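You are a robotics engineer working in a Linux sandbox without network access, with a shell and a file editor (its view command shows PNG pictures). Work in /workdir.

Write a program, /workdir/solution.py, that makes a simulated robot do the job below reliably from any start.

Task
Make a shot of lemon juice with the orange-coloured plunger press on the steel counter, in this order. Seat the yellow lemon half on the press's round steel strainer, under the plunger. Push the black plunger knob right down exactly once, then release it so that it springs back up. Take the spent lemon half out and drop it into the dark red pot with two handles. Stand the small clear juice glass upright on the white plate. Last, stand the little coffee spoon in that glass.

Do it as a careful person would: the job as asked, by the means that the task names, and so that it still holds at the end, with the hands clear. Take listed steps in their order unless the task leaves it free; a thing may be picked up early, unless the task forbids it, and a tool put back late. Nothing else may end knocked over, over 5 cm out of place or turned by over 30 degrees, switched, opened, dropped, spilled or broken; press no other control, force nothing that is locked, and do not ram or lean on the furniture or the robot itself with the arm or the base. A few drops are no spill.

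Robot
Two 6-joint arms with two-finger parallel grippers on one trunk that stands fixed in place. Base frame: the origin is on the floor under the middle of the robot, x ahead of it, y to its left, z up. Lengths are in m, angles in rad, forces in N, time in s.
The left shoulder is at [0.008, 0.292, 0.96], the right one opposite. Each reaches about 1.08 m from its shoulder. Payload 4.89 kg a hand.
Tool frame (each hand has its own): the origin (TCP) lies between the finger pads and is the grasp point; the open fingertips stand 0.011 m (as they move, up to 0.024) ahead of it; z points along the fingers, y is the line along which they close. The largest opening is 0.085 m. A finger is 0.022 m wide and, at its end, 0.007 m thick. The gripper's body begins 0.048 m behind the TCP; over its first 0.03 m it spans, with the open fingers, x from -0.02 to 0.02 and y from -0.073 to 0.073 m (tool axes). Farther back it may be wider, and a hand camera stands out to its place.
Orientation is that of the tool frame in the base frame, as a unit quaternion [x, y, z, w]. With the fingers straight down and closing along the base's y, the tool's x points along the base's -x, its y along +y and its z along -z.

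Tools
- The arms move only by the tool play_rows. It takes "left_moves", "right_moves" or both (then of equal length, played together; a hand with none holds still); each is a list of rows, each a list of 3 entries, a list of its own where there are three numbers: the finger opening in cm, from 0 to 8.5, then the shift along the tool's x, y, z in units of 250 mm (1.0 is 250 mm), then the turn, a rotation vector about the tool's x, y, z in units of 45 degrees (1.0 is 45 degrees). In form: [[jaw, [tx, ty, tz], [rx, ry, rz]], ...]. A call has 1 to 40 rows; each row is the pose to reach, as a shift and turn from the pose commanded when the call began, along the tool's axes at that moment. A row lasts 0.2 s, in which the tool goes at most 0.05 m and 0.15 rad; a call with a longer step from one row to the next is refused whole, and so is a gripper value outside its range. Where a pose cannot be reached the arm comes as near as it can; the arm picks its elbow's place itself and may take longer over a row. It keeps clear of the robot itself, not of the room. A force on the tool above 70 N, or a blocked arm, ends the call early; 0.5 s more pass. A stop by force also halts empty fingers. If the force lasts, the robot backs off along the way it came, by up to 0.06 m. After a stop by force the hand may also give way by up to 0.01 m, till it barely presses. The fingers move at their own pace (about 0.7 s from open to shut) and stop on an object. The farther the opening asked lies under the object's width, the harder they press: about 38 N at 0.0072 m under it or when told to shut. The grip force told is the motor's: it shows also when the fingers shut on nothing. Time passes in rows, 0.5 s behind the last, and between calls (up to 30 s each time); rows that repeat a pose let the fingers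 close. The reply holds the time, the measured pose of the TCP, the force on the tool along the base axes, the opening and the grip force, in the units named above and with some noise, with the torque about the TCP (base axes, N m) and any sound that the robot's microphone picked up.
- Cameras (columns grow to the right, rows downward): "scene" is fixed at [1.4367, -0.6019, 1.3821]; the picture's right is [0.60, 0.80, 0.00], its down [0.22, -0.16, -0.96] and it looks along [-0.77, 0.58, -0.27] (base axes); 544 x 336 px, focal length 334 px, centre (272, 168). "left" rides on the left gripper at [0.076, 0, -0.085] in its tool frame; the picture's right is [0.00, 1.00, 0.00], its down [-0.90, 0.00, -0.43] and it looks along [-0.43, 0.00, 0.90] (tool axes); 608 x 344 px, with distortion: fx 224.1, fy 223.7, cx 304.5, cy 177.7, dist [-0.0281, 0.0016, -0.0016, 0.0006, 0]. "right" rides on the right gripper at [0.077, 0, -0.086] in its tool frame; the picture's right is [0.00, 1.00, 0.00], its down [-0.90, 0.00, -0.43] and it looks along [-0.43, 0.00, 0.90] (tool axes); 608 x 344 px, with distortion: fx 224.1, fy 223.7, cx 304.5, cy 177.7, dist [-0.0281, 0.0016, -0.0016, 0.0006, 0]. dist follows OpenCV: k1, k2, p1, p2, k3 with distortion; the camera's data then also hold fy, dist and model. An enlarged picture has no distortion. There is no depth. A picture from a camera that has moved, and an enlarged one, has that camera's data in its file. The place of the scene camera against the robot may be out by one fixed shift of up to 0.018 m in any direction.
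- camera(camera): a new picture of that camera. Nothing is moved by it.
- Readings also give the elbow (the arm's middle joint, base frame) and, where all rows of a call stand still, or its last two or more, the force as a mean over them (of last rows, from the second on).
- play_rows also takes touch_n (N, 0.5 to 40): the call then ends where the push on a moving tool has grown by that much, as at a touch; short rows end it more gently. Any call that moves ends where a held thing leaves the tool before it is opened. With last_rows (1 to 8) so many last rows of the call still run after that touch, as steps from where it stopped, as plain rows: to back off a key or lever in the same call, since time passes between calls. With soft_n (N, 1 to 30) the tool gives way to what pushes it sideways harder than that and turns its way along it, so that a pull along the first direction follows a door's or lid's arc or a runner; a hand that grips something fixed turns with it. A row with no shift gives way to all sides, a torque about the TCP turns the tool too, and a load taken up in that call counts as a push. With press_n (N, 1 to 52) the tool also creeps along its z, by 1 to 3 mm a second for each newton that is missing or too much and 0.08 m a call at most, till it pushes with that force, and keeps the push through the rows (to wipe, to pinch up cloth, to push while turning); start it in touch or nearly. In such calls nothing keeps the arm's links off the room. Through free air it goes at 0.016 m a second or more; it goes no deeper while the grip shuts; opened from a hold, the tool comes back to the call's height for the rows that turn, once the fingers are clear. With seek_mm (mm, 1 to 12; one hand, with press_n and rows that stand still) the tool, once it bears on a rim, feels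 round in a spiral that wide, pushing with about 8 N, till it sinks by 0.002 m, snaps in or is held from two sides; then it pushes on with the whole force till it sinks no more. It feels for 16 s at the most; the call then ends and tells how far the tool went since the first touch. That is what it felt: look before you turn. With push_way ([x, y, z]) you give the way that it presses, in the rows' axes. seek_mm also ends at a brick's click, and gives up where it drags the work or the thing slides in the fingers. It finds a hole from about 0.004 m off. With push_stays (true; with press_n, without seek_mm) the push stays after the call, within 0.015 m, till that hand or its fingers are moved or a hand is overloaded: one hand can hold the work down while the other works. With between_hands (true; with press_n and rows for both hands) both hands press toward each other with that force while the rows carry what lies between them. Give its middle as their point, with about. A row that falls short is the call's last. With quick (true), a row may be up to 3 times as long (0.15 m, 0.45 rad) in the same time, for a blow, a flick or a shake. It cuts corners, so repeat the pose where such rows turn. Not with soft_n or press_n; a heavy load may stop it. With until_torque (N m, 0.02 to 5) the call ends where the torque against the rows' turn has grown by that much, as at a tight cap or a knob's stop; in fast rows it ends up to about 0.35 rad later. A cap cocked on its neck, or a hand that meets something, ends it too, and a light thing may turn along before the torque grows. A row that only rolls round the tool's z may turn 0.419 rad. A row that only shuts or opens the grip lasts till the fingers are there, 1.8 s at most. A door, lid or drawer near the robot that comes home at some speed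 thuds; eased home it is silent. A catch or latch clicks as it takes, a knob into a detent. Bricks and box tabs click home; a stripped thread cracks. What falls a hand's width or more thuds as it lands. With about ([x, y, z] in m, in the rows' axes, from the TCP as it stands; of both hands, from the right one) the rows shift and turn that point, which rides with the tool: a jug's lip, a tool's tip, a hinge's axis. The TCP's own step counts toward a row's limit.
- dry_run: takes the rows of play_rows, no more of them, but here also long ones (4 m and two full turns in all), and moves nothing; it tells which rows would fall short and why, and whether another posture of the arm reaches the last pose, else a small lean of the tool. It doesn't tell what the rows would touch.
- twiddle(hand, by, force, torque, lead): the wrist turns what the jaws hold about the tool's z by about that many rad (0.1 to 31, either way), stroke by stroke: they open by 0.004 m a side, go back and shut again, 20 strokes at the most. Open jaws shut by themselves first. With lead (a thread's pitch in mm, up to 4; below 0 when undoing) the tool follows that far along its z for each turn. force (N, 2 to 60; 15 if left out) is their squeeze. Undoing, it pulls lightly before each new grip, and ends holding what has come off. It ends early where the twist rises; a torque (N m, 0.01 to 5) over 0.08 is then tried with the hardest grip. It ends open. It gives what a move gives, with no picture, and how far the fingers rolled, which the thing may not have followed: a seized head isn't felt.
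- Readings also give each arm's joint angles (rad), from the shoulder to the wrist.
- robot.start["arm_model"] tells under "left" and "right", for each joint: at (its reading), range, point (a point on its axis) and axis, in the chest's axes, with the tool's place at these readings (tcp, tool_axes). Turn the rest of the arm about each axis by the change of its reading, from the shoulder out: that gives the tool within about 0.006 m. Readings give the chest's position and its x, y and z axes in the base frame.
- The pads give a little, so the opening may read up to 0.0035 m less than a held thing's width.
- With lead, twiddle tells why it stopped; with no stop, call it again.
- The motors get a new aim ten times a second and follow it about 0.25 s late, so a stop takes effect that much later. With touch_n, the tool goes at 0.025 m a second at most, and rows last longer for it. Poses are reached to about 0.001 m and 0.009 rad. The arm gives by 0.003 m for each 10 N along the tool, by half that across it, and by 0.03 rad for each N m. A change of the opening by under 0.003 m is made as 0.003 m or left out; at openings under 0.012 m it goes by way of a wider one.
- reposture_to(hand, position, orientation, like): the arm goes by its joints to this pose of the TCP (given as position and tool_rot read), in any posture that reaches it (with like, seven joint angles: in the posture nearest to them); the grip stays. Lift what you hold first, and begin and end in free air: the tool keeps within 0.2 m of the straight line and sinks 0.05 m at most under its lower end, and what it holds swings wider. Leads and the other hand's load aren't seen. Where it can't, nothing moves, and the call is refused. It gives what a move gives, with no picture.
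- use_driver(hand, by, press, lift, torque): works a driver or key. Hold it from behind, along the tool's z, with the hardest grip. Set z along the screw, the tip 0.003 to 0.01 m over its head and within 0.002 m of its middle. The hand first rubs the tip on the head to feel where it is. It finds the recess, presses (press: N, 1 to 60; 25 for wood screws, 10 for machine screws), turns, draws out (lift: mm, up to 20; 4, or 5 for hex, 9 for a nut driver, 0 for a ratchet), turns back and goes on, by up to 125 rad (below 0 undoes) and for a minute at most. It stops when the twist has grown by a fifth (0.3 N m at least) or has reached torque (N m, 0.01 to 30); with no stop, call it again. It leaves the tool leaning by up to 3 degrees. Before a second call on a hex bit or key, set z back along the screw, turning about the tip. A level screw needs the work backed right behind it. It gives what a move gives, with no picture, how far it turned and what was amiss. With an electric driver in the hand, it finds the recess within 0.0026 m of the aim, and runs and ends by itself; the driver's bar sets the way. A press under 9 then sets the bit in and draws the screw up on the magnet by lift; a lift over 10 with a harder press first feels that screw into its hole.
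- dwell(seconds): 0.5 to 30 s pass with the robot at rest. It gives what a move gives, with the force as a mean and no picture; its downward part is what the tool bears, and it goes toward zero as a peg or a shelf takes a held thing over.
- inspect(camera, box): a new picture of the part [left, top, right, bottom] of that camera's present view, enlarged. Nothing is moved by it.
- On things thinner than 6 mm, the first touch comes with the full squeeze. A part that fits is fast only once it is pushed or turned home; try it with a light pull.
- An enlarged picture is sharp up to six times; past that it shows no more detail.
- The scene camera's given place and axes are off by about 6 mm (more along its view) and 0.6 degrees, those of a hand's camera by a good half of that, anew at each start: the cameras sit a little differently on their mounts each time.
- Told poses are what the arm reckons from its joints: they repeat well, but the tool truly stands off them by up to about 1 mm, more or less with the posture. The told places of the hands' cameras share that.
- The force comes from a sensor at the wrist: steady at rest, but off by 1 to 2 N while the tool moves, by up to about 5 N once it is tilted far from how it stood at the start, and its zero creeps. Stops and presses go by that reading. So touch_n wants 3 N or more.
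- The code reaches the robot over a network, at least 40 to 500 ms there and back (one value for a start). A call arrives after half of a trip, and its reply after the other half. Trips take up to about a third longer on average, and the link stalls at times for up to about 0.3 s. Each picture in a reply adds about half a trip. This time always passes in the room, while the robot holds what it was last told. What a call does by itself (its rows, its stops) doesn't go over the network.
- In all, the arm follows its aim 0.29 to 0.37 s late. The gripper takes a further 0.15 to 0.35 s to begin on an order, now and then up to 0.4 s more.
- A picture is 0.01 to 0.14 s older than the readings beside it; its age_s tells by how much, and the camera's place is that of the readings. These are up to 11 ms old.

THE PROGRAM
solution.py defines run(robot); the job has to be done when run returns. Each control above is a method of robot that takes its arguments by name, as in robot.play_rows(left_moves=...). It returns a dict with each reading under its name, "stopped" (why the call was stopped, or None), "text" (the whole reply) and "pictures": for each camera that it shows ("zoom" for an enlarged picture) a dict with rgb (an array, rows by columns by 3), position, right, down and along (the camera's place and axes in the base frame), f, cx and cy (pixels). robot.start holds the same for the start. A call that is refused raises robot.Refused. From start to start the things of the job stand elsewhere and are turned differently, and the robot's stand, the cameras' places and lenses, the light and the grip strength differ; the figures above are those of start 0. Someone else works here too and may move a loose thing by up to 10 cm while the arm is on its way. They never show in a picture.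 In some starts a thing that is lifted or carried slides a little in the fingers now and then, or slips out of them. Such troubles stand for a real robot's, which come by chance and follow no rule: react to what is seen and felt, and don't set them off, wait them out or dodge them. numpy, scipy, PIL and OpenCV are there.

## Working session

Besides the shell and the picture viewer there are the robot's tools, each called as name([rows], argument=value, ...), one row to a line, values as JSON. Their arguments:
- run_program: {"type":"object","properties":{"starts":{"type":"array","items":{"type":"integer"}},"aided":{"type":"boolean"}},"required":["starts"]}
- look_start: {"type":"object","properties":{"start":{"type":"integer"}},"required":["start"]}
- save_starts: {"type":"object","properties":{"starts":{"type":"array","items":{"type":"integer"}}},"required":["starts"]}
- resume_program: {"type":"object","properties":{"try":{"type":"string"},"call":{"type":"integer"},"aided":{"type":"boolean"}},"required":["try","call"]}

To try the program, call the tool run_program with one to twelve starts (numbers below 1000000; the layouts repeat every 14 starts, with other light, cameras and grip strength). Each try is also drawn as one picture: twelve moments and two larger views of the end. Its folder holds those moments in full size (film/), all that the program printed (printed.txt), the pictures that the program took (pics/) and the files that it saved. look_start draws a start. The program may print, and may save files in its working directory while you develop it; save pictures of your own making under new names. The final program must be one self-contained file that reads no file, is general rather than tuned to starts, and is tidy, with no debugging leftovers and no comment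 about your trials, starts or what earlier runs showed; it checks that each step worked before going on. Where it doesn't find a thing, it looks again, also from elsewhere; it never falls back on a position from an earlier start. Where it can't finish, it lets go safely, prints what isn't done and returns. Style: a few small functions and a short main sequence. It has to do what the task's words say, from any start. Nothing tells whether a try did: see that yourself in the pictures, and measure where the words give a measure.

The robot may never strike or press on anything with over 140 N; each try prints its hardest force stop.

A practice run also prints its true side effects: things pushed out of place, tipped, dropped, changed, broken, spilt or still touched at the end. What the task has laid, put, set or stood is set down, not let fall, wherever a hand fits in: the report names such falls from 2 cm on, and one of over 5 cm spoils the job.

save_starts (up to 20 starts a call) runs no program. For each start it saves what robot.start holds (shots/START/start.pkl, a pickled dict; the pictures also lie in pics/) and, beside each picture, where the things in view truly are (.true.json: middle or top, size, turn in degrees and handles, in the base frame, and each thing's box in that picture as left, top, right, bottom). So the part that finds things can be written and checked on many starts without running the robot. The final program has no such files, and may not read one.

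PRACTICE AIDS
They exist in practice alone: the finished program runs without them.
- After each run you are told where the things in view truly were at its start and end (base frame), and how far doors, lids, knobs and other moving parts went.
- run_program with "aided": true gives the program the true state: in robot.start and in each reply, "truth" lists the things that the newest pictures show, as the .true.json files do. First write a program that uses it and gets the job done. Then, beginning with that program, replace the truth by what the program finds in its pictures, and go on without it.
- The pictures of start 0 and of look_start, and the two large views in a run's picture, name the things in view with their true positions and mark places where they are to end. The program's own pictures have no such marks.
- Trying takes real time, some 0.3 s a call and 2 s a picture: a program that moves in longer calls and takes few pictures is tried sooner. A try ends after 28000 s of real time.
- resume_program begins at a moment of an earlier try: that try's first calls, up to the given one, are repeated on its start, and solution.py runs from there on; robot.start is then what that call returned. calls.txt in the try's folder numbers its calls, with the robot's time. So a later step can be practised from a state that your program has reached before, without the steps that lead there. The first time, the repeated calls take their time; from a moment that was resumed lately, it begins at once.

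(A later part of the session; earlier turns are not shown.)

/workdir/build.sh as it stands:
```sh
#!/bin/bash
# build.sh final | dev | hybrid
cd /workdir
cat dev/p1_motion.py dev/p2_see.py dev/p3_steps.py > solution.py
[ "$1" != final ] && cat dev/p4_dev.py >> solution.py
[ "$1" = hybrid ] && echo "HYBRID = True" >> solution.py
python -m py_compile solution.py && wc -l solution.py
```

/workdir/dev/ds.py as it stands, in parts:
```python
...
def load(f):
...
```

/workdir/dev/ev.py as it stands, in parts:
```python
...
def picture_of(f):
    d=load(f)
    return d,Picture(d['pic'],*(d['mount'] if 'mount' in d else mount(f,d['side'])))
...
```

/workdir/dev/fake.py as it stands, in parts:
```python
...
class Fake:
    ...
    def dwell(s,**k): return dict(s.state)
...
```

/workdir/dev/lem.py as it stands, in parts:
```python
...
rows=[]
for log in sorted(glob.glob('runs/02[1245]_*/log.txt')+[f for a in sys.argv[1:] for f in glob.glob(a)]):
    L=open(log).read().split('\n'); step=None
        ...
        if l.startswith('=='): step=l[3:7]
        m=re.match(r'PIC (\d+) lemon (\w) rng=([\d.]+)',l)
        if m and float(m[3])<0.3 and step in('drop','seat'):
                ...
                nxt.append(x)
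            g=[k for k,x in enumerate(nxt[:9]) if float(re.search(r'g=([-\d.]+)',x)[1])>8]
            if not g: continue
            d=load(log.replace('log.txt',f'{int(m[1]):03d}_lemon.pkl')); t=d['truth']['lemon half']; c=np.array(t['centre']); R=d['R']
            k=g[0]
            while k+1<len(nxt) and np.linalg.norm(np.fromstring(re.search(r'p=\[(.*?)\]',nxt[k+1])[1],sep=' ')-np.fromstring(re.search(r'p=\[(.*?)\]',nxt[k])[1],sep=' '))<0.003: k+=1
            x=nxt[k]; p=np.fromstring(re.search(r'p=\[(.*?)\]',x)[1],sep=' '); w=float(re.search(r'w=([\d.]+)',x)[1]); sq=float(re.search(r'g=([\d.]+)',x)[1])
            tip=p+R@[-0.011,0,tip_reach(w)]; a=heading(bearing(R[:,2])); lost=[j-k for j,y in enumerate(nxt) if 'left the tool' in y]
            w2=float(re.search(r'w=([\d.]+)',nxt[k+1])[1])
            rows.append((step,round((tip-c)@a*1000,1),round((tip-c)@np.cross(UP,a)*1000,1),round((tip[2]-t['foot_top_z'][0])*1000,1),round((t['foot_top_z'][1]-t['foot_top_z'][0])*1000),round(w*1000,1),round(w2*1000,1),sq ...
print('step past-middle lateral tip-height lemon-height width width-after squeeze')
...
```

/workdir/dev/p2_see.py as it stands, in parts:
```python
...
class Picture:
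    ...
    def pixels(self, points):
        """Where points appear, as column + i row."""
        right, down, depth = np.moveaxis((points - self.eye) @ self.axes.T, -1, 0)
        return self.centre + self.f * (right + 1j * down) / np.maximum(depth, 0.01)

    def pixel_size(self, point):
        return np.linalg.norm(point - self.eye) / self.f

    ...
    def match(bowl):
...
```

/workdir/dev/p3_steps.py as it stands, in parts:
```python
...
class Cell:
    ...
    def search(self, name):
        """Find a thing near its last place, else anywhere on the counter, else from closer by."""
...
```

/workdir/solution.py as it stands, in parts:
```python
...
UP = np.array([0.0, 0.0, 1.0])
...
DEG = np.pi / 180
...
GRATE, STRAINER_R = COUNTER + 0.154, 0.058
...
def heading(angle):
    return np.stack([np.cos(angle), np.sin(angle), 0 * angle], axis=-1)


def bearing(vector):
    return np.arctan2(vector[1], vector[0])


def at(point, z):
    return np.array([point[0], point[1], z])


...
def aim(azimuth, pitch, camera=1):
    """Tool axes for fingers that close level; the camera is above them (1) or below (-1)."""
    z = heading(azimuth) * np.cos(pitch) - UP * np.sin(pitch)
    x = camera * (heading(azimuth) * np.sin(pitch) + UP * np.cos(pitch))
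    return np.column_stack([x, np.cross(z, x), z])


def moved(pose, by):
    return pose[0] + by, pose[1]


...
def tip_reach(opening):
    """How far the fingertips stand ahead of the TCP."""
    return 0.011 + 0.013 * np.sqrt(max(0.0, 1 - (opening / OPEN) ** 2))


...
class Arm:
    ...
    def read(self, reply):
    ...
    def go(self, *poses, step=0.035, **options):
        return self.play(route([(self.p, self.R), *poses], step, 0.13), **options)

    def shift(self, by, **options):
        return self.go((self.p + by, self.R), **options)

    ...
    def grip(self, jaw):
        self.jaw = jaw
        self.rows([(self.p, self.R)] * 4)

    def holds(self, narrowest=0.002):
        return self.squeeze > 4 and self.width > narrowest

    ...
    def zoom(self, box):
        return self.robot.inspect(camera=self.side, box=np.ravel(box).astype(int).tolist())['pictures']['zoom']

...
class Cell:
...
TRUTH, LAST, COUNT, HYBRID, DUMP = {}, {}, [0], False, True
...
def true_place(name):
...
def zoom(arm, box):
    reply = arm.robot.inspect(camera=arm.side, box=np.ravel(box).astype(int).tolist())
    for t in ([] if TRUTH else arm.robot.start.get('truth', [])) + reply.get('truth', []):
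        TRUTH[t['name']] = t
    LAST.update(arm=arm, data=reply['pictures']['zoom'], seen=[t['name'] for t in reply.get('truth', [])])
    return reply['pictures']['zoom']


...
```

View /tmp/a.png

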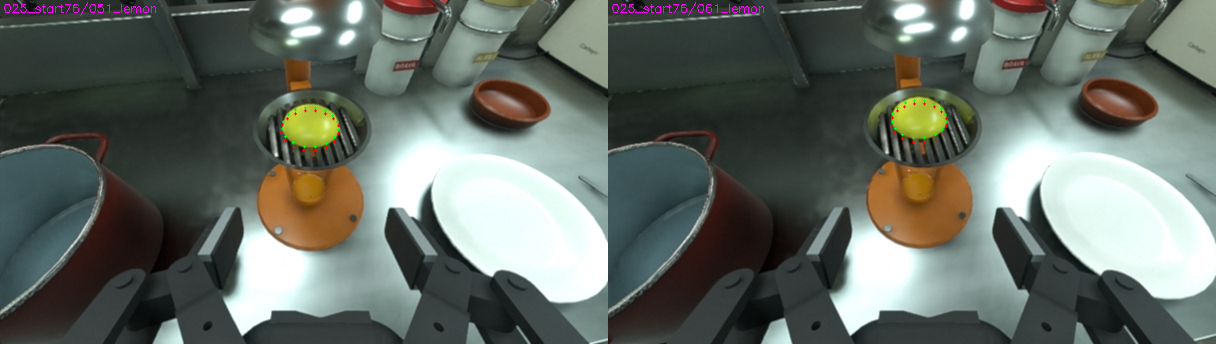

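```bash
cd /workdir && grep -n "== drop" -A200 runs/025_start76/log.txt | grep -E "lemon l|g=2[0-9]|left the tool|touch_n': 3" | cut -c1-170 | tail -12; grep -E "lemon . rng=0.2" runs/02[45]_*/log.txt | grep "1.034" | awk '{print $1,$2,$4,$5,$6,$(NF-3),$(NF-2),$(NF-1),$NF}' | cut -c1-120 | head -50
cat > dev/exp_lemon.py <<'EOF'


def run(robot):
    cell = Cell(robot); arm = cell.arms[1]
    if arm.p[0] < 0.6: arm = cell.arms[0]
    az = bearing(arm.R[:, 2]); ahead = heading(az)
    def truth():
        arm.zoom([200, 50, 400, 200]); return true_place('lemon'), true_place('press')
    def pose(place, pitch, fore, up):
        R = aim(az, pitch * DEG)
        return place + fore * ahead + up * UP - R @ [-0.011, 0, tip_reach(0.055)], R
    for pitch, fore, up, jaws in CONFIGS:
        lemon, press = truth(); lemon[2] = 1.033
        pinch = pose(lemon, pitch, fore / 1000, up / 1000)
        arm.jaw = 0.074
        arm.go(moved(pinch, 0.016 * UP - 0.04 * ahead), step=0.02)
        arm.go(moved(pinch, 0.012 * UP), step=0.01)
        f0 = arm.force
        touched = arm.go(pinch, step=0.003, touch_n=3)
        z0, f1, seq = arm.p[2], arm.force, []
        for jaw in jaws:
            arm.grip(jaw / 1000); seq.append((round(arm.width * 1000, 1), arm.squeeze, round(arm.force[2] - f0[2], 1)))
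            if len(jaws) > 1 and arm.squeeze > LIMIT: break
        tipz = (arm.p + arm.R @ [-0.011, 0, tip_reach(arm.width)])[2] - 1.033
        res = 'held'
        try:
            arm.shift(0.016 * UP, step=0.006)
            w1 = arm.width
            arm.shift(0.01 * UP - 0.01 * ahead, step=0.02)
            arm.read(robot.dwell(seconds=3))
            res = f'held {w1*1000:.1f} {arm.width*1000:.1f} g={arm.squeeze}' if arm.holds(0.025) else 'lost late'
        except Trouble as e:
            res = 'LOST'
        print(pitch, fore, up, jaws, 'off-centre', ((lemon - press)[:2] * 1000).round(1), 'touched' if touched else '', f'dz={(z0-pinch[0][2])*1000:.1f} tip={tipz*1000:.1f}', seq, res)
        if arm.holds(0.025):
            seat = pose(at(press, 1.033), pitch, fore / 1000, max(up, 1) / 1000)
            arm.go(moved(seat, 0.01 * UP), step=0.01); arm.go(seat, step=0.002, touch_n=3)
        arm.grip(0.074)
        arm.shift(0.014 * UP, step=0.01); arm.shift(-0.06 * ahead, step=0.02)
EOF
./build.sh dev; cat dev/exp_lemon.py >> solution.py; cat >> solution.py <<'EOF'
LIMIT = 12
S = (52, 49, 46, 43, 40)
CONFIGS = [(31, 2, 0.5, (20,)), (31, 5, 0.5, (20,)), (31, 2, 3, S), (31, 2, 0.5, S), (21, 5, 0.5, (20,)), (21, 5, 3, (20,)), (21, 8, 0.5, (20,)), (21, 5, -1.5, (20,)), (21, 1, 0.5, (20,)), (31, 2, 3, (20,)), (31, 6, 3, (20,))]
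EOF
```

```text
210-  t=410.7 l p=[ 0.9248 -0.1067  1.0584] err=[-0.5  0.   1.7] F=[-2.3 -2.5  1.3] w=0.0447 g=25.7   
211-  t=412.2 l p=[ 0.9221 -0.1049  1.0693] err=[ 0.3  0.4 -2.7] F=[-1.7 -3.3 -1.6] w=0.0204 g=0.2  stopped in row 3 (left hand): the held thing left the tool; the comman
228-PIC 66 lemon l rng=0.23 score=2.41 at=[ 0.943 -0.107  1.034] err=[-1.5  2.   1. ]  
231-  t=459.6 l p=[ 0.9352 -0.1009  1.0589] err=[-0.7 -0.3  2.9] F=[-2.2 -2.8 -0.7] w=0.0744 g=0.2 {'touch_n': 3} stopped in row 6 (left hand): the force on the tool chan
234-  t=464.6 l p=[ 0.9359 -0.1008  1.0568] err=[ 0.  -0.2  0.8] F=[-3.4 -2.5 -0.4] w=0.0624 g=0.1 {'touch_n': 3}  
235-  t=466.8 l p=[ 0.9356 -0.1002  1.056 ] err=[-0.3  0.6 -0.8] F=[-2.  -1.9  0.2] w=0.0492 g=25.8   
236-  t=468.1 l p=[ 0.9328 -0.0986  1.0718] err=[-0.  -0.5 -0.2] F=[-1.9 -2.5 -2.6] w=0.0201 g=0.2  stopped in row 3 (left hand): the held thing left the tool; the comman
252-PIC 71 lemon l rng=0.22 score=2.28 at=[ 0.945 -0.107  1.034] err=[-1.5  2.   1. ]  
255-  t=513.0 l p=[ 0.9372 -0.1006  1.0587] err=[-0.7  0.   2.7] F=[-0.8 -3.1 -0.2] w=0.0744 g=0.5 {'touch_n': 3} stopped in row 6 (left hand): the force on the tool chan
258-  t=517.8 l p=[ 0.9374 -0.1013  1.0589] err=[-0.5 -0.7  2.9] F=[-2.3 -3.  -1.6] w=0.0621 g=0.1 {'touch_n': 3} stopped in row 3 (left hand): the force on the tool chan
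259-  t=520.1 l p=[ 0.9376 -0.0999  1.0606] err=[0.2 1.4 1.7] F=[-2.1 -2.7  0.5] w=0.0435 g=26.0   
260-  t=521.4 l p=[ 0.9353 -0.0991  1.0703] err=[ 0.5 -1.  -1.7] F=[-1.4 -2.7 -1.5] w=0.0195 g=0.1  stopped in row 2 (left hand): the held thing left the tool; the comman
runs/024_start52/log.txt:PIC 36 r rng=0.22 score=1.90 err=[0.2 1.5 0. ]
runs/024_start52/log.txt:PIC 52 l rng=0.21 score=2.41 err=[-5.6 5. 4. ]
runs/024_start57/log.txt:PIC 31 r rng=0.21 score=1.85 err=[-2.9 0. 0. ]
runs/024_start57/log.txt:PIC 47 l rng=0.22 score=2.51 err=[-0.9 0. 4. ]
runs/024_start65/log.txt:PIC 31 r rng=0.22 score=1.60 err=[-1.3 0. 0. ]
runs/024_start65/log.txt:PIC 47 l rng=0.22 score=2.48 err=[-2.6 3.8 5. ]
runs/024_start73/log.txt:PIC 31 r rng=0.22 score=1.92 err=[0.7 0.1 0. ]
runs/024_start73/log.txt:PIC 47 l rng=0.22 score=2.33 err=[-5.6 0.1 1. ]
runs/025_start66/log.txt:PIC 31 r rng=0.21 score=2.07 err=[-0.8 3. 0. ]
runs/025_start66/log.txt:PIC 47 l rng=0.23 score=2.61 err=[-1.1 0.3 4. ]
runs/025_start67/log.txt:PIC 35 r rng=0.22 score=1.91 err=[1.9 0.5 0. ]
runs/025_start67/log.txt:PIC 51 l rng=0.20 score=2.56 err=[-4.3 4.3 4. ]
runs/025_start68/log.txt:PIC 35 r rng=0.21 score=2.06 err=[-2.3 2. 0. ]
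runs/025_start68/log.txt:PIC 51 l rng=0.23 score=2.51 err=[0.2 0. 5. ]
runs/025_start68/log.txt:PIC 56 l rng=0.22 score=2.56 0.2 -0.2 5. ]
runs/025_start69/log.txt:PIC 41 r rng=0.22 score=1.94 err=[-1.4 2. 0. ]
runs/025_start69/log.txt:PIC 57 l rng=0.21 score=2.42 err=[-0.8 0.8 5. ]
runs/025_start70/log.txt:PIC 35 r rng=0.22 score=2.10 err=[2.2 0.7 0. ]
runs/025_start70/log.txt:PIC 51 l rng=0.21 score=2.59 err=[-1.4 2. 6. ]
runs/025_start71/log.txt:PIC 31 r rng=0.22 score=1.94 2.4 -0.7 0. ]
runs/025_start71/log.txt:PIC 47 l rng=0.21 score=2.46 err=[-3.3 3.6 4. ]
runs/025_start74/log.txt:PIC 35 l rng=0.22 score=1.76 err=[-0.3 -2.5 0. ]
runs/025_start74/log.txt:PIC 51 l rng=0.22 score=2.48 err=[-3.8 -1.8 1. ]
runs/025_start75/log.txt:PIC 35 r rng=0.22 score=1.76 err=[-2.1 0.5 0. ]
runs/025_start75/log.txt:PIC 51 l rng=0.22 score=2.59 err=[-1.9 -0.9 4. ]
runs/025_start76/log.txt:PIC 35 r rng=0.21 score=1.90 0.2 -1.3 0. ]
runs/025_start76/log.txt:PIC 51 l rng=0.22 score=2.49 err=[-6.5 1.3 1. ]
runs/025_start76/log.txt:PIC 56 l rng=0.23 score=2.49 err=[-5.5 1.3 1. ]
runs/025_start76/log.txt:PIC 61 l rng=0.22 score=2.48 err=[-6.5 1.3 1. ]
runs/025_start76/log.txt:PIC 66 l rng=0.23 score=2.41 err=[-1.5 2. 1. ]
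runs/025_start76/log.txt:PIC 71 l rng=0.22 score=2.28 err=[-1.5 2. 1. ]
runs/025_start78/log.txt:PIC 35 r rng=0.22 score=1.97 err=[-0.3 0.1 0. ]
runs/025_start78/log.txt:PIC 51 l rng=0.22 score=2.41 err=[-3.5 0.1 1. ]
runs/025_start79/log.txt:PIC 31 r rng=0.22 score=2.10 err=[-2.6 1. 0. ]
runs/025_start79/log.txt:PIC 47 l rng=0.22 score=2.66 err=[0.1 2.5 1. ]
runs/025_start86/log.txt:PIC 35 r rng=0.22 score=1.79 err=[-0. 3.1 0. ]
runs/025_start86/log.txt:PIC 51 l rng=0.22 score=2.62 err=[-0. -0.2 5. ]
1108 solution.py
```

resume_program(try="025_start76", call=150, aided=true)

```text
start 76: the program ran to its end; ended at 467 s after 104 calls; force stops 0; side effects: none; picture: runs/026_start76/film.png
truly, at the start (base frame, m): lemon half middle [0.881, -0.372, 0.902], turned 22.0 degrees; citrus press strainer top [0.93, -0.11, 1.034], turned 90.0 degrees; citrus press plunger middle [0.93, -0.11, 1.193], slid to -0.0 (shut 0.0, open 0.086); enamel pot middle [0.894, 0.209, 0.94], turned 175.0 degrees; small glass middle [0.946, -0.076, 0.942], turned 37.0 degrees; serving platter middle [0.844, -0.388, 0.894], turned 22.0 degrees; coffee spoon middle [0.833, -0.577, 0.885], turned -180.0 degrees
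truly, at the end (base frame, m): lemon half middle [0.939, -0.103, 1.047], turned 41.0 degrees; citrus press strainer top [0.93, -0.11, 1.034], turned 90.0 degrees; citrus press plunger middle [0.93, -0.11, 1.193], slid to -0.0 (shut 0.0, open 0.086); enamel pot middle [0.894, 0.209, 0.94], turned 175.0 degrees; small glass middle [0.934, -0.108, 0.942], turned 37.0 degrees; serving platter middle [0.844, -0.388, 0.894], turned 22.0 degrees; coffee spoon middle [0.833, -0.577, 0.885], turned -180.0 degrees; napkin drawer middle [0.856, -0.041, 0.695], slid to 0.0 (shut 0.0, open 0.4); brava sauce pump head middle [1.21, -0.35, 1.113], slid to -0.0 (shut 0.0, open 0.03)
truly, parts that move: citrus press plunger slides from 0 (shut) to 86 (open) mm: -0 at the start, -0 to 77.7 on the way, -0 at the end; napkin drawer slides from 0 (shut) to 400 (open) mm: 0 at the start, 0 to 0 on the way, 0 at the end; brava sauce pump head slides from 0 (shut) to 30 (open) mm: -0 at the start, -0 to -0 on the way, -0 at the end; alioli pump head slides from 0 (shut) to 30 (open) mm: -0 at the start, -0 to -0 on the way, -0 at the end
31 2 0.5 (20,) off-centre [4. 1.]  dz=0.7 tip=3.6 [(47.1, 26.0, np.float64(4.2))] LOST
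31 5 0.5 (20,) off-centre [8. 1.]  dz=-0.3 tip=2.9 [(47.7, 25.9, np.float64(3.6))] LOST
31 2 3 (52, 49, 46, 43, 40) off-centre [7. 2.]  dz=0.0 tip=3.6 [(52.8, 0.1, np.float64(-0.1)), (50.4, 3.9, np.float64(1.8)), (49.5, 11.3, np.float64(2.5)), (48.3, 15.7, np.float64(3.5))] LOST
31 2 0.5 (52, 49, 46, 43, 40) off-centre [8. 2.]  dz=0.4 tip=2.4 [(60.9, 0.6, np.float64(0.2)), (51.9, 10.1, np.float64(0.4)), (50.1, 14.1, np.float64(3.1))] LOST
21 5 0.5 (20,) off-centre [9. 2.]  dz=0.4 tip=3.1 [(48.0, 26.4, np.float64(3.3))] LOST
21 5 3 (20,) off-centre [9. 2.]  dz=0.2 tip=5.1 [(45.3, 25.8, np.float64(3.9))] LOST
21 8 0.5 (20,) off-centre [9. 2.]  dz=0.6 tip=3.1 [(46.8, 26.0, np.float64(3.0))] LOST
21 5 -1.5 (20,) off-centre [8. 4.] touched dz=4.1 tip=6.3 [(43.5, 25.3, np.float64(6.6))] LOST
21 1 0.5 (20,) off-centre [8. 6.] touched dz=5.3 tip=7.9 [(42.9, 26.0, np.float64(2.3))] LOST
31 2 3 (20,) off-centre [10.  6.] touched dz=2.2 tip=6.4 [(44.1, 26.2, np.float64(3.5))] LOST
31 6 3 (20,) off-centre [10.  7.] touched dz=2.7 tip=8.2 [(40.8, 24.1, np.float64(4.5))] LOST
```

```bash
cd /workdir && cat > dev/lem2.py <<'EOF'
import sys,glob,re; sys.path.insert(0,'dev')
from ev import *
def vec(k,x): return np.fromstring(re.search(k+r'=\[(.*?)\]',x)[1],sep=' ')
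rows=[]
for log in sorted(glob.glob('runs/02[1245]_*/log.txt')+[f for a in sys.argv[1:] for f in glob.glob(a)]):
    L=open(log).read().split('\n'); step=None; low=None
    for i,l in enumerate(L):
        if l.startswith('=='): step=l[3:7]
        if step=='push' and l.startswith('  t=') and vec('F',l)[2]>40: low=(vec('p',l)[2],vec('F',l)[2])
        m=re.match(r'PIC (\d+) lemon (\w) rng=([\d.]+)',l)
        if m and float(m[3])<0.3 and step in('drop','seat'):
            nxt=[]
            for x in L[i+1:]:
                if not x.startswith('  t='): break
                nxt.append(x)
            g=[k for k,x in enumerate(nxt[:9]) if float(re.search(r'g=([-\d.]+)',x)[1])>8]
            if not g: continue
            d=load(log.replace('log.txt',f'{int(m[1]):03d}_lemon.pkl')); t=d['truth']['lemon half']; c=np.array(t['centre']); R=d['R']
            k=g[0]
            while k+1<len(nxt) and np.linalg.norm(vec('p',nxt[k+1])-vec('p',nxt[k]))<0.003: k+=1
            x=nxt[k]; p=vec('p',x); w=float(re.search(r'w=([\d.]+)',x)[1]); sq=float(re.search(r'g=([\d.]+)',x)[1])
            tip=p+R@[-0.011,0,tip_reach(w)]; lost=[j-k for j,y in enumerate(nxt) if 'left the tool' in y]
            rows.append((step,t['foot_top_z'],round((tip[2]-(1.034 if step=='drop' else t['foot_top_z'][0]))*1000,1),round(w*1000,1),sq,'Fup %.1f'%(vec('F',x)[2]-vec('F',nxt[0])[2]),'rise %.1f'%(1000*(p[2]-vec('p',nxt[g[0]-1])[2])),'LOST%d'%lost[0] if lost else '',log[5:16].replace('_start','/'),low if step=='drop' else '',t.get('size')))
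for r in sorted(rows,key=lambda r:(r[0],r[1][0],r[4])):
    if r[0]=='drop' or r[7] or '025' in r[8]: print(*r)
EOF
python dev/lem2.py | sed 's/np.float64//g' | cut -c1-130
```

```text
drop [0.875, 0.902] -153.8 51.7 21.1 Fup 0.7 rise -0.1  022/44 ((1.2323), (63.8)) [0.058, 0.058, 0.027]
drop [1.028, 1.055] 1.5 48.0 23.0 Fup 2.1 rise 0.6 LOST1 021/37 ((1.2307), (63.5)) [0.058, 0.058, 0.027]
drop [1.028, 1.055] 1.8 48.0 23.8 Fup 0.6 rise 0.3  021/37 ((1.2307), (63.5)) [0.058, 0.058, 0.027]
drop [1.028, 1.055] 1.0 45.6 34.5 Fup 0.2 rise -0.1  025/70 ((1.2318), (63.5)) [0.058, 0.058, 0.027]
drop [1.028, 1.055] 1.1 45.0 38.0 Fup -0.3 rise -0.1  022/48 ((1.2316), (64.1)) [0.058, 0.058, 0.027]
drop [1.029, 1.056] 2.6 49.1 20.8 Fup 3.0 rise 1.3 LOST1 022/44 ((1.2323), (63.8)) [0.058, 0.058, 0.027]
drop [1.029, 1.056] 1.1 50.8 21.3 Fup -0.2 rise 0.1 LOST3 022/44 ((1.2323), (63.8)) [0.058, 0.058, 0.027]
drop [1.029, 1.055] 3.1 42.9 30.5 Fup 4.2 rise 2.6  025/69 ((1.2311), (63.7)) [0.058, 0.058, 0.027]
drop [1.029, 1.056] 1.5 46.7 33.8 Fup -0.1 rise 0.2  025/86 ((1.2347), (62.5)) [0.058, 0.058, 0.027]
drop [1.029, 1.056] 2.2 44.8 34.2 Fup 3.0 rise 1.1  022/40 ((1.2337), (63.4)) [0.058, 0.058, 0.027]
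drop [1.029, 1.056] 2.4 44.3 34.5 Fup 2.3 rise 0.5  024/65 ((1.2349), (62.5)) [0.058, 0.058, 0.027]
drop [1.029, 1.056] 1.3 45.6 37.2 Fup -0.2 rise -0.2  025/68 ((1.233), (63.7)) [0.058, 0.058, 0.027]
drop [1.029, 1.056] 1.2 45.6 37.5 Fup -0.1 rise -0.1 LOST2 025/68 ((1.233), (63.7)) [0.058, 0.058, 0.027]
drop [1.029, 1.056] 1.0 46.8 39.2 Fup 0.4 rise -0.3  022/43 ((1.2333), (65.6)) [0.058, 0.058, 0.027]
drop [1.03, 1.057] 1.5 52.5 19.8 Fup 0.5 rise -0.2  024/57 ((1.2369), (62.5)) [0.058, 0.058, 0.027]
drop [1.03, 1.056] 1.2 50.4 20.4 Fup 0.4 rise -0.2  025/71 ((1.2342), (64.4)) [0.058, 0.058, 0.027]
drop [1.03, 1.057] 2.6 46.5 20.8 Fup 2.8 rise 1.7  024/52 ((1.2359), (63.9)) [0.058, 0.058, 0.027]
drop [1.03, 1.057] 1.6 50.4 23.7 Fup 0.0 rise 0.1  021/32 ((1.235), (64.4)) [0.058, 0.058, 0.027]
drop [1.03, 1.057] 0.9 51.1 23.9 Fup -0.2 rise -0.5  022/47 ((1.2359), (64.1)) [0.058, 0.058, 0.027]
drop [1.03, 1.057] 1.6 50.2 25.7 Fup 0.3 rise 0.1  021/33 ((1.2353), (62.3)) [0.058, 0.058, 0.027]
drop [1.03, 1.057] 3.8 47.5 26.6 Fup 3.3 rise 2.2  021/38 ((1.2347), (63.1)) [0.058, 0.058, 0.027]
drop [1.03, 1.057] 1.7 49.5 30.7 Fup -0.1 rise 0.7  022/46 ((1.2353), (65.0)) [0.058, 0.058, 0.027]
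drop [1.03, 1.057] 1.2 50.0 31.8 Fup 0.5 rise -0.4  025/66 ((1.2354), (62.5)) [0.058, 0.058, 0.027]
drop [1.03, 1.057] 1.8 48.3 32.0 Fup 0.1 rise -0.1  022/50 ((1.2337), (64.6)) [0.058, 0.058, 0.027]
drop [1.03, 1.057] 0.9 49.7 32.1 Fup 0.8 rise -0.4  021/29 ((1.236), (62.1)) [0.058, 0.058, 0.027]
drop [1.03, 1.057] 1.7 47.2 32.5 Fup 2.1 rise 0.4  025/75 ((1.234), (64.0)) [0.058, 0.058, 0.027]
drop [1.03, 1.057] 0.9 47.6 34.1 Fup 0.0 rise -0.4  025/67 ((1.2361), (63.1)) [0.058, 0.058, 0.027]
drop [1.031, 1.058] 1.1 50.4 29.5 Fup 1.0 rise -0.4 LOST2 021/36 ((1.238), (61.4)) [0.058, 0.058, 0.027]
drop [1.031, 1.058] 1.5 50.8 30.7 Fup 0.0 rise -1.1  021/36 ((1.238), (61.4)) [0.058, 0.058, 0.027]
drop [1.033, 1.06] 3.5 45.3 25.5 Fup 3.6 rise 1.5 LOST1 025/76 ((1.2318), (62.8)) [0.058, 0.058, 0.027]
drop [1.033, 1.06] 3.0 45.9 25.7 Fup 3.0 rise 1.2 LOST1 025/76 ((1.2318), (62.8)) [0.058, 0.058, 0.027]
drop [1.033, 1.06] 3.6 44.7 25.7 Fup 2.7 rise 1.7 LOST1 025/76 ((1.2318), (62.8)) [0.058, 0.058, 0.027]
drop [1.033, 1.06] 1.5 49.2 25.8 Fup 2.2 rise -0.8 LOST1 025/76 ((1.2318), (62.8)) [0.058, 0.058, 0.027]
drop [1.033, 1.06] 5.8 43.5 26.0 Fup 2.4 rise 1.7 LOST1 025/76 ((1.2318), (62.8)) [0.058, 0.058, 0.027]
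drop [1.033, 1.06] 1.9 50.0 30.1 Fup -0.4 rise 0.0  022/51 ((1.2324), (62.6)) [0.058, 0.058, 0.027]
drop [1.033, 1.06] 1.7 45.5 32.6 Fup -0.3 rise -0.1  024/73 ((1.2336), (63.2)) [0.058, 0.058, 0.027]
drop [1.033, 1.06] 2.1 44.4 33.1 Fup 2.3 rise 0.8  021/28 ((1.2322), (62.3)) [0.058, 0.058, 0.027]
drop [1.033, 1.06] 1.1 46.8 34.8 Fup 0.4 rise -0.7  025/79 ((1.2324), (64.4)) [0.058, 0.058, 0.027]
drop [1.033, 1.06] 1.2 45.2 35.6 Fup -0.1 rise 0.0  021/35 ((1.2342), (62.6)) [0.058, 0.058, 0.027]
drop [1.033, 1.06] 0.8 43.6 36.7 Fup -0.2 rise -0.2  021/30 ((1.2336), (63.4)) [0.058, 0.058, 0.027]
drop [1.033, 1.06] 2.6 43.2 36.7 Fup 2.9 rise 1.4  022/49 ((1.2336), (65.1)) [0.058, 0.058, 0.027]
drop [1.033, 1.06] 1.4 46.7 37.4 Fup 0.8 rise -0.3  021/39 ((1.2374), (64.2)) [0.058, 0.058, 0.027]
drop [1.033, 1.06] 0.8 46.5 38.8 Fup -0.1 rise -0.1  025/74 ((1.2348), (63.3)) [0.058, 0.058, 0.027]
drop [1.033, 1.06] 1.7 46.0 39.7 Fup 0.1 rise 0.2  025/78 ((1.2348), (62.5)) [0.058, 0.058, 0.027]
drop [1.033, 1.06] 0.6 41.4 40.4 Fup 0.2 rise -0.4  022/42 ((1.2314), (63.6)) [0.058, 0.058, 0.027]
drop [1.033, 1.06] 4.5 38.5 40.7 Fup 6.6 rise 3.4 LOST3 022/41 ((1.2324), (64.0)) [0.058, 0.058, 0.027]
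drop [1.033, 1.06] 3.2 38.4 42.4 Fup 3.5 rise 3.1  021/31 ((1.2316), (63.1)) [0.058, 0.058, 0.027]
drop [1.033, 1.06] 0.9 42.8 42.5 Fup 0.4 rise 0.0 LOST2 022/45 ((1.2328), (63.5)) [0.058, 0.058, 0.027]
drop [1.033, 1.06] 1.4 37.2 42.7 Fup -0.2 rise -0.1  022/45 ((1.2328), (63.5)) [0.058, 0.058, 0.027]
drop [1.034, 1.061] 1.4 48.8 25.6 Fup 0.3 rise -0.4  021/34 ((1.234), (62.2)) [0.058, 0.058, 0.027]
seat [0.889, 0.916] 1.0 52.4 17.3 Fup 0.3 rise 0.0  025/86  [0.058, 0.058, 0.027]
seat [0.889, 0.916] 0.1 51.6 17.7 Fup 0.4 rise 0.0  025/66  [0.058, 0.058, 0.027]
seat [0.889, 0.916] 0.3 52.5 18.0 Fup 0.6 rise 0.0  025/69  [0.058, 0.058, 0.027]
seat [0.889, 0.916] 0.0 50.4 18.6 Fup -0.2 rise 0.0 LOST2 021/28  [0.058, 0.058, 0.027]
seat [0.889, 0.916] 0.4 52.1 19.5 Fup 0.3 rise -0.3 LOST1 024/52  [0.058, 0.058, 0.027]
seat [0.889, 0.916] 0.7 52.1 19.5 Fup 0.1 rise -0.1  025/71  [0.058, 0.058, 0.027]
seat [0.889, 0.916] 0.8 51.7 19.6 Fup 0.7 rise -0.2  025/70  [0.058, 0.058, 0.027]
seat [0.889, 0.916] 0.8 52.4 20.3 Fup 0.1 rise -0.2  025/67  [0.058, 0.058, 0.027]
seat [0.889, 0.916] 0.2 49.6 20.7 Fup 0.2 rise -0.4  025/79  [0.058, 0.058, 0.027]
seat [0.889, 0.916] 0.7 51.5 20.9 Fup -0.1 rise -0.2  025/75  [0.058, 0.058, 0.027]
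seat [0.889, 0.916] -0.3 50.4 21.2 Fup 0.3 rise 0.0  025/74  [0.058, 0.058, 0.027]
seat [0.889, 0.916] 0.1 51.9 22.0 Fup 0.0 rise -0.2  025/68  [0.058, 0.058, 0.027]
seat [0.889, 0.916] -0.2 51.6 22.4 Fup 0.2 rise -0.3  025/76  [0.058, 0.058, 0.027]
seat [0.889, 0.916] 0.3 51.2 22.5 Fup 0.2 rise -1.0  025/78  [0.058, 0.058, 0.027]
```

```bash
cd /workdir && cat > dev/exp_lemon.py <<'EOF'


def run(robot):
    cell = Cell(robot); arm = cell.arms[1]
    if arm.p[0] < 0.6: arm = cell.arms[0]
    az = bearing(arm.R[:, 2]); ahead = heading(az)
    def truth():
        arm.zoom([200, 50, 400, 200]); return true_place('lemon'), true_place('press')
    def pose(place, pitch, fore, up):
        R = aim(az, pitch * DEG)
        return place + fore * ahead + up * UP - R @ [-0.011, 0, tip_reach(0.055)], R
    def tip():
        return ((arm.p + arm.R @ [-0.011, 0, tip_reach(arm.width)])[2] - GRATE) * 1000
    for pitch, fore, extra, jaws, limit in CONFIGS:
        lemon, press = truth(); z = lemon[2]; lemon[2] = GRATE
        pinch = pose(lemon, pitch, fore / 1000, 0)
        arm.jaw = 0.066
        arm.go(moved(pinch, 0.016 * UP - 0.04 * ahead), step=0.02)
        arm.go(moved(pinch, 0.012 * UP), step=0.01)
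        f0 = arm.force
        arm.go(moved(pinch, 0.004 * UP), step=0.003, touch_n=3)
        touched = arm.go(moved(pinch, -0.006 * UP), step=0.001, touch_n=3)
        seq = [('touch', round(tip(), 1), round(float(arm.force[2] - f0[2]), 1))]
        here = arm.p - extra / 1000 * UP, pinch[1]
        arm.go(here)
        seq.append(('then', round(tip(), 1), round(float(arm.force[2] - f0[2]), 1)))
        for jaw in jaws:
            arm.jaw = jaw / 1000; arm.rows([here] * 4); seq.append((round(arm.width * 1000, 1), arm.squeeze, round(tip(), 1), round(float(arm.force[2] - f0[2]), 1)))
            if arm.squeeze > limit: break
        res = 'held'
        try:
            arm.shift(0.016 * UP, step=0.006)
            w1 = arm.width
            arm.shift(0.01 * UP - 0.01 * ahead, step=0.02)
            arm.read(robot.dwell(seconds=5))
            res = f'held {w1*1000:.1f} {arm.width*1000:.1f} g={arm.squeeze}' if arm.holds(0.025) else 'lost late'
        except Trouble as e:
            res = 'LOST'
        print(pitch, fore, extra, jaws[0], limit, 'off', ((lemon - press)[:2] * 1000).round(1), z, str(seq).replace('np.float64', ''), res)
        if arm.holds(0.025):
            seat = pose(at(press, GRATE), pitch, fore / 1000, 0)
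            arm.go(moved(seat, 0.01 * UP), step=0.01); arm.go(seat, step=0.002, touch_n=3)
        arm.grip(0.07)
        arm.shift(0.014 * UP, step=0.01); arm.shift(-0.06 * ahead, step=0.02)
EOF
./build.sh dev; cat dev/exp_lemon.py >> solution.py; cat >> solution.py <<'EOF'
S = (50, 47, 44, 41)
CONFIGS = [(31, 3, 0, S, 7), (31, 3, 0, S, 14), (31, 3, 0, (20,), 7), (31, 3, 2, (20,), 7), (21, 5, 0, S, 7), (21, 5, 0, (20,), 7), (31, 3, -1, S, 7), (31, 0, 0, S, 7), (31, 6, 0, S, 7)]
EOF
```

```text
1108 solution.py
```

resume_program(try="025_start76", call=150, aided=true)

```text
start 76: the program ran to its end; ended at 479 s after 108 calls; force stops 0; side effects: none; picture: runs/027_start76/film.png
truly, at the start (base frame, m): lemon half middle [0.881, -0.372, 0.902], turned 22.0 degrees; citrus press strainer top [0.93, -0.11, 1.034], turned 90.0 degrees; citrus press plunger middle [0.93, -0.11, 1.193], slid to -0.0 (shut 0.0, open 0.086); enamel pot middle [0.894, 0.209, 0.94], turned 175.0 degrees; small glass middle [0.946, -0.076, 0.942], turned 37.0 degrees; serving platter middle [0.844, -0.388, 0.894], turned 22.0 degrees; coffee spoon middle [0.833, -0.577, 0.885], turned -180.0 degrees
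truly, at the end (base frame, m): lemon half middle [0.942, -0.104, 1.047], turned 35.0 degrees; citrus press strainer top [0.93, -0.11, 1.034], turned 90.0 degrees; citrus press plunger middle [0.93, -0.11, 1.193], slid to -0.0 (shut 0.0, open 0.086); enamel pot middle [0.894, 0.209, 0.94], turned 175.0 degrees; small glass middle [0.934, -0.108, 0.942], turned 37.0 degrees; serving platter middle [0.844, -0.388, 0.894], turned 22.0 degrees; coffee spoon middle [0.833, -0.577, 0.885], turned -180.0 degrees; napkin drawer middle [0.856, -0.041, 0.695], slid to 0.0 (shut 0.0, open 0.4); brava sauce pump head middle [1.21, -0.35, 1.113], slid to -0.0 (shut 0.0, open 0.03); heat lamp switch middle [0.919, 0.2, 1.432], turned to -30.0 degrees (shut -30.0, open 30.0)
truly, parts that move: citrus press plunger slides from 0 (shut) to 86 (open) mm: -0 at the start, -0 to -0 on the way, -0 at the end; napkin drawer slides from 0 (shut) to 400 (open) mm: 0 at the start, 0 to 0 on the way, 0 at the end; brava sauce pump head slides from 0 (shut) to 30 (open) mm: -0 at the start, -0 to -0 on the way, -0 at the end; heat lamp switch turns from -30 (shut) to 30 (open) degrees: -30 at the start, -30 to -30 on the way, -30 at the end
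31 3 0 50 7 off [4. 1.] 1.033 [('touch', (-1.3), 1.4), ('then', (-1.2), 0.7), (52.5, 7.9, (-0.0), 4.4)] LOST
31 3 0 50 14 off [5. 1.] 1.033 [('touch', (-1.2), 1.4), ('then', (-1.1), 1.1), (52.5, 5.5, (0.3), 5.4), (51.6, 14.6, (0.1), 7.0)] LOST
31 3 0 20 7 off [7. 1.] 1.033 [('touch', (-1.4), 2.0), ('then', (-1.3), 1.2), (51.3, 25.9, (-0.5), 4.3)] LOST
31 3 2 20 7 off [11.  1.] 1.033 [('touch', (-1.3), 0.9), ('then', (-1.5), 3.9), (51.3, 26.1, (-0.6), 7.5)] LOST
21 5 0 50 7 off [10.  2.] 1.033 [('touch', (-1.0), 1.5), ('then', (-1.0), 0.8), (52.5, 6.9, (0.6), 3.9), (51.6, 13.7, (0.4), 6.2)] LOST
21 5 0 20 7 off [12.  3.] 1.033 [('touch', (1.0), 0.2), ('then', (1.2), -0.4), (49.2, 25.5, (1.5), 2.3)] LOST
31 3 -1 50 7 off [13.  4.] 1.033 [('touch', (-0.4), 1.3), ('then', (0.9), 0.3), (51.9, 5.9, (0.3), 3.3), (50.7, 13.4, (0.3), 4.1)] LOST
31 0 0 50 7 off [14.  4.] 1.033 [('touch', (0.1), 0.9), ('then', (0.4), 0.9), (52.5, 8.5, (-0.3), 2.1)] LOST
31 6 0 50 7 off [15.  5.] 1.033 [('touch', (11.3), -0.5), ('then', (11.1), -1.1), (50.4, 0.0, (10.5), -1.7), (47.7, 0.1, (9.3), -1.8), (44.4, 0.0, (9.9), -2.6), (41.7, 0.0, (9.6), -2.8)] lost late
```

```bash
cd /workdir && cat > dev/exp_lemon2.py <<'EOF'


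def run(robot):
    cell = Cell(robot); arm = cell.arms[1]
    az = bearing(arm.R[:, 2]); ahead = heading(az); n = [0]
    def truth():
        z = arm.zoom([220, 110, 390, 260]); n[0] += 1; cv2.imwrite(f'x{n[0]:02d}.png', z['rgb'][..., ::-1]); return true_place('lemon'), true_place('press')
    def pose(place, pitch, fore, up):
        R = aim(az, pitch * DEG)
        return place + fore * ahead + up * UP - R @ [-0.011, 0, tip_reach(0.055)], R
    def tip():
        return ((arm.p + arm.R @ [-0.011, 0, tip_reach(arm.width)])[2] - GRATE) * 1000
    for pitch, fore, jaws, limit in CONFIGS:
        lemon, press = truth(); z = lemon[2]; lemon[2] = GRATE
        pinch = pose(lemon, pitch, fore / 1000, 0)
        arm.jaw = 0.066
        arm.go(moved(pinch, 0.016 * UP - 0.04 * ahead), step=0.02)
        arm.go(moved(pinch, 0.012 * UP), step=0.01)
        arm.read(robot.dwell(seconds=1)); f0 = arm.force
        arm.go(moved(pinch, -0.0005 * UP), step=0.003, touch_n=3)
        here = moved(pinch, -0.0005 * UP)
        for jaw in jaws:
            arm.jaw = jaw / 1000; arm.rows([here] * 4)
            if arm.squeeze > limit: break
        for k in range(9):
            r = arm.rows([moved(here, k * 0.001 * UP)] * 3)
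            truth(); t = TRUTH['lemon half']
            print(k, f'tip={tip():.1f} w={arm.width*1000:.1f} g={arm.squeeze} F={(arm.force - f0).round(1)}', t['centre'], t['foot_top_z'], t.get('tilt'), (r['stopped'] or '')[:60])
            if not arm.holds(0.025): break
        arm.go(here, step=0.002, touch_n=3)
        arm.grip(0.07)
        arm.shift(0.014 * UP, step=0.01); arm.shift(-0.06 * ahead, step=0.02)
EOF
./build.sh dev; cat dev/exp_lemon2.py >> solution.py; cat >> solution.py <<'EOF'
S = (50, 47, 44, 41)
CONFIGS = [(31, 3, (20,), 7), (31, 6, S, 7)]
EOF
```

```text
1108 solution.py
```

resume_program(try="025_start76", call=150, aided=true)

```text
start 76: the program ran to its end; ended at 363 s after 53 calls; force stops 0; side effects: none; picture: runs/028_start76/film.png
truly, at the start (base frame, m): lemon half middle [0.881, -0.372, 0.902], turned 22.0 degrees; citrus press strainer top [0.93, -0.11, 1.034], turned 90.0 degrees; citrus press plunger middle [0.93, -0.11, 1.193], slid to -0.0 (shut 0.0, open 0.086); enamel pot middle [0.894, 0.209, 0.94], turned 175.0 degrees; small glass middle [0.946, -0.076, 0.942], turned 37.0 degrees; serving platter middle [0.844, -0.388, 0.894], turned 22.0 degrees; coffee spoon middle [0.833, -0.577, 0.885], turned -180.0 degrees
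truly, at the end (base frame, m): lemon half middle [0.935, -0.108, 1.047], turned 45.0 degrees; citrus press strainer top [0.93, -0.11, 1.034], turned 90.0 degrees; citrus press plunger middle [0.93, -0.11, 1.193], slid to -0.0 (shut 0.0, open 0.086); enamel pot middle [0.894, 0.209, 0.94], turned 175.0 degrees; small glass middle [0.934, -0.108, 0.942], turned 37.0 degrees; serving platter middle [0.844, -0.388, 0.894], turned 22.0 degrees; coffee spoon middle [0.833, -0.577, 0.885], turned -180.0 degrees; napkin drawer middle [0.856, -0.041, 0.695], slid to 0.0 (shut 0.0, open 0.4); brava sauce pump head middle [1.21, -0.35, 1.113], slid to -0.0 (shut 0.0, open 0.03)
truly, parts that move: citrus press plunger slides from 0 (shut) to 86 (open) mm: -0 at the start, -0 to -0 on the way, -0 at the end; napkin drawer slides from 0 (shut) to 400 (open) mm: 0 at the start, 0 to 0 on the way, 0 at the end; brava sauce pump head slides from 0 (shut) to 30 (open) mm: -0 at the start, -0 to -0 on the way, -0 at the end
0 tip=1.7 w=48.3 g=25.7 F=[-0.6  1.2  7. ] [0.935, -0.108, 1.047] [1.033, 1.06] 0 
1 tip=1.7 w=48.3 g=25.5 F=[0.7 1.  9.1] [0.935, -0.108, 1.047] [1.033, 1.06] 0 
2 tip=1.7 w=48.3 g=25.6 F=[0.4 1.  8.9] [0.935, -0.108, 1.047] [1.033, 1.06] 0 
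3 tip=1.8 w=48.3 g=26.0 F=[0.7 0.7 9.2] [0.935, -0.108, 1.047] [1.033, 1.06] 0 
4 tip=2.1 w=48.0 g=25.5 F=[-2.   0.9  7.9] [0.935, -0.109, 1.047] [1.033, 1.06] 0 
5 tip=2.2 w=48.0 g=26.3 F=[-0.3  1.7  5. ] [0.935, -0.109, 1.047] [1.033, 1.06] 0 
6 tip=2.7 w=47.7 g=25.5 F=[0.7 0.2 2.6] [0.935, -0.109, 1.047] [1.033, 1.06] 0 
7 tip=5.0 w=44.4 g=26.1 F=[ 0.7 -0.5  2.6] [0.934, -0.108, 1.047] [1.033, 1.06] 0 
8 tip=6.5 w=42.3 g=25.8 F=[-0.7  1.6  2.6] [0.935, -0.108, 1.047] [1.033, 1.06] 0 
0 tip=1.6 w=50.1 g=8.7 F=[-0.9  1.3  6.1] [0.935, -0.107, 1.047] [1.033, 1.06] 0 
1 tip=1.5 w=49.5 g=7.0 F=[-0.7  1.3  8.1] [0.935, -0.107, 1.047] [1.033, 1.06] 0 
2 tip=1.6 w=49.5 g=7.3 F=[0.2 1.6 8.7] [0.935, -0.107, 1.047] [1.033, 1.06] 0 
3 tip=1.8 w=49.5 g=6.6 F=[-0.3  1.4  8.6] [0.935, -0.107, 1.047] [1.033, 1.06] 1 
4 tip=1.8 w=49.5 g=6.7 F=[-0.7  1.3  7.1] [0.935, -0.107, 1.047] [1.033, 1.06] 0 
5 tip=2.3 w=48.9 g=6.3 F=[-1.   0.7  3.7] [0.936, -0.108, 1.047] [1.033, 1.06] 0 
6 tip=3.0 w=49.2 g=0.1 F=[0.7 0.5 0.1] [0.935, -0.108, 1.047] [1.033, 1.06] 0 stopped in row 3 (left hand): the held thing left the tool;
```

```bash
cd /workdir/runs/028_start76 && python -c "
import cv2,numpy as np
ims=[cv2.imread(f'x{k:02d}.png') for k in (2,8,10,12)]
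print(ims[0].shape)
ims=[cv2.resize(i,(680,600)) for i in ims]
cv2.imwrite('/tmp/a.png',np.vstack([np.hstack(ims[:2]),np.hstack(ims[2:])]))"
```

```text
(346, 608, 3)
```

View /tmp/a.png

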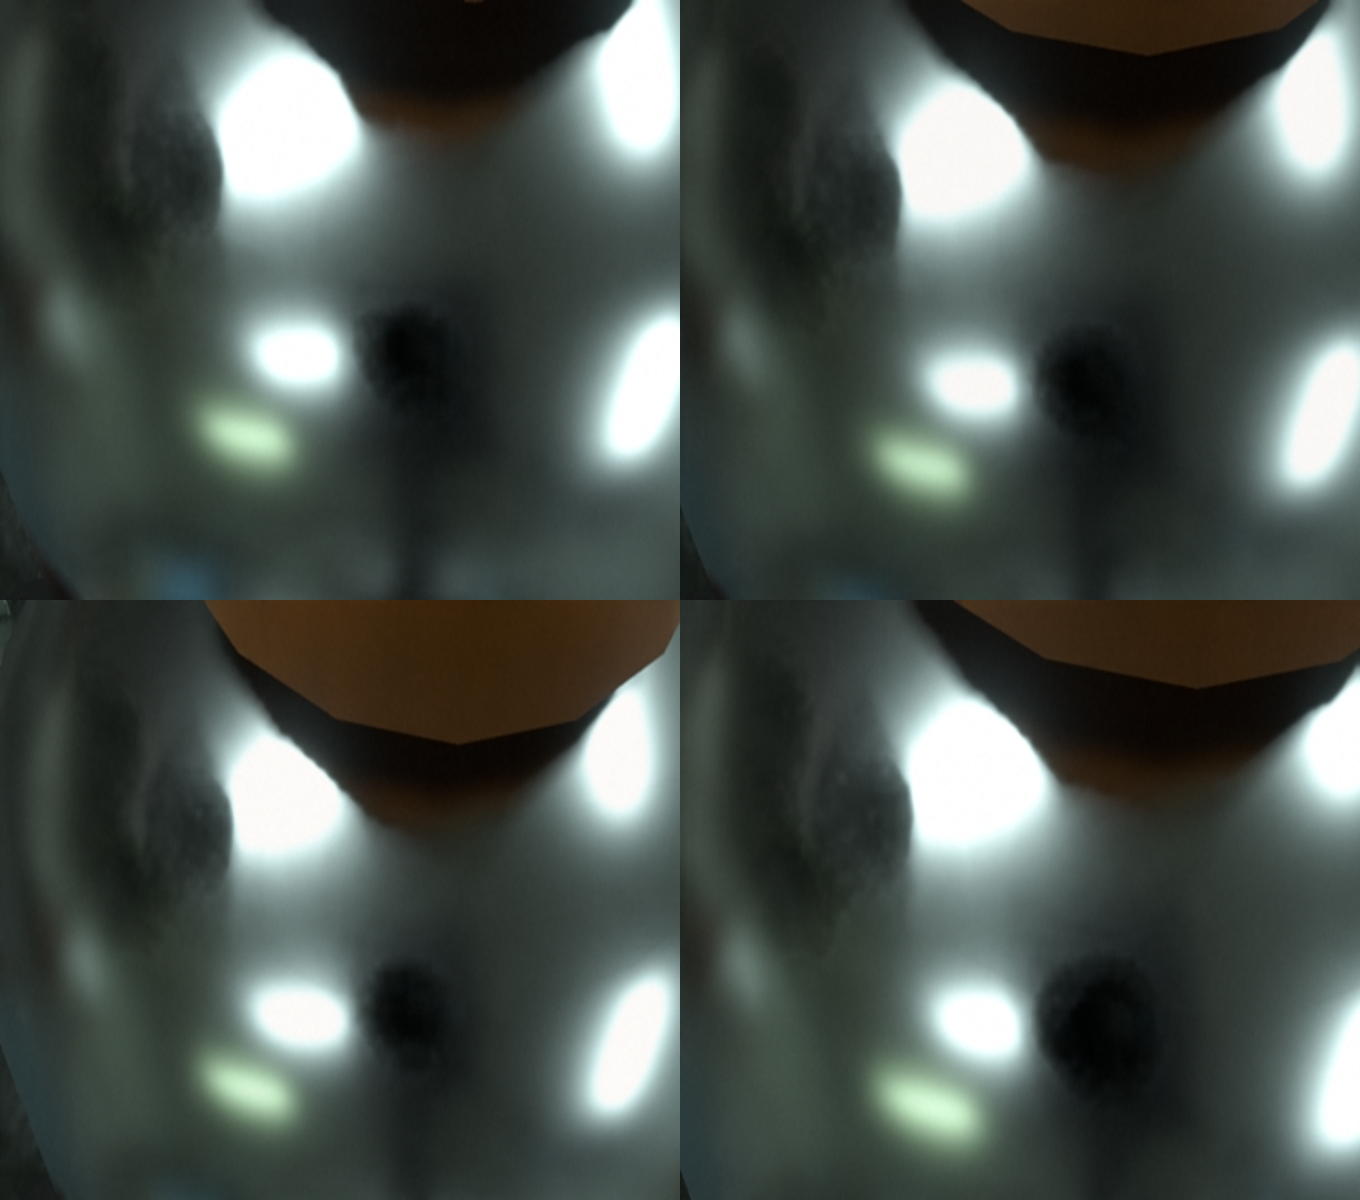

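```bash
cd /workdir && cat > /tmp/c.py <<'EOF'
import sys; sys.path.insert(0,'dev')
from ev import *
fs=['025_start76/035','025_start76/051','025_start70/035','025_start70/051','025_start74/051','025_start78/051','025_start79/047','025_start68/051','025_start69/057']
tiles=[]
for f in fs:
    d,pic=picture_of(f'runs/{f}_lemon.pkl'); im=np.ascontiguousarray(d['pic']['rgb'][...,::-1])
    c=pic.pixels(at(d['P']['press'],GRATE)); x,y=int(c.real),int(c.imag)
    s=int(0.075/pic.pixel_size(at(d['P']['press'],GRATE)))
    t=cv2.resize(im[max(0,y-s):y+s,x-s:x+s],(440,440),interpolation=cv2.INTER_CUBIC)
    cv2.putText(t,f+' %s'%d['truth']['lemon half']['foot_top_z'],(3,14),0,0.5,(255,0,255),1); tiles.append(t)
cv2.imwrite('/tmp/a.png',np.vstack([np.hstack(tiles[i:i+3]) for i in (0,3,6)]))
print(d['truth']['lemon half']); print(d['truth']['citrus press strainer'])
EOF
python /tmp/c.py
```

```text
{'name': 'lemon half', 'centre': [0.931, 0.089, 1.042], 'size': [0.058, 0.058, 0.027], 'yaw': -152.0, 'tilt': 0, 'foot_top_z': [1.029, 1.055]}
{'name': 'citrus press strainer', 'top': [0.93, 0.09, 1.034], 'size': [0.06, 0.06], 'yaw': 90.0}
```

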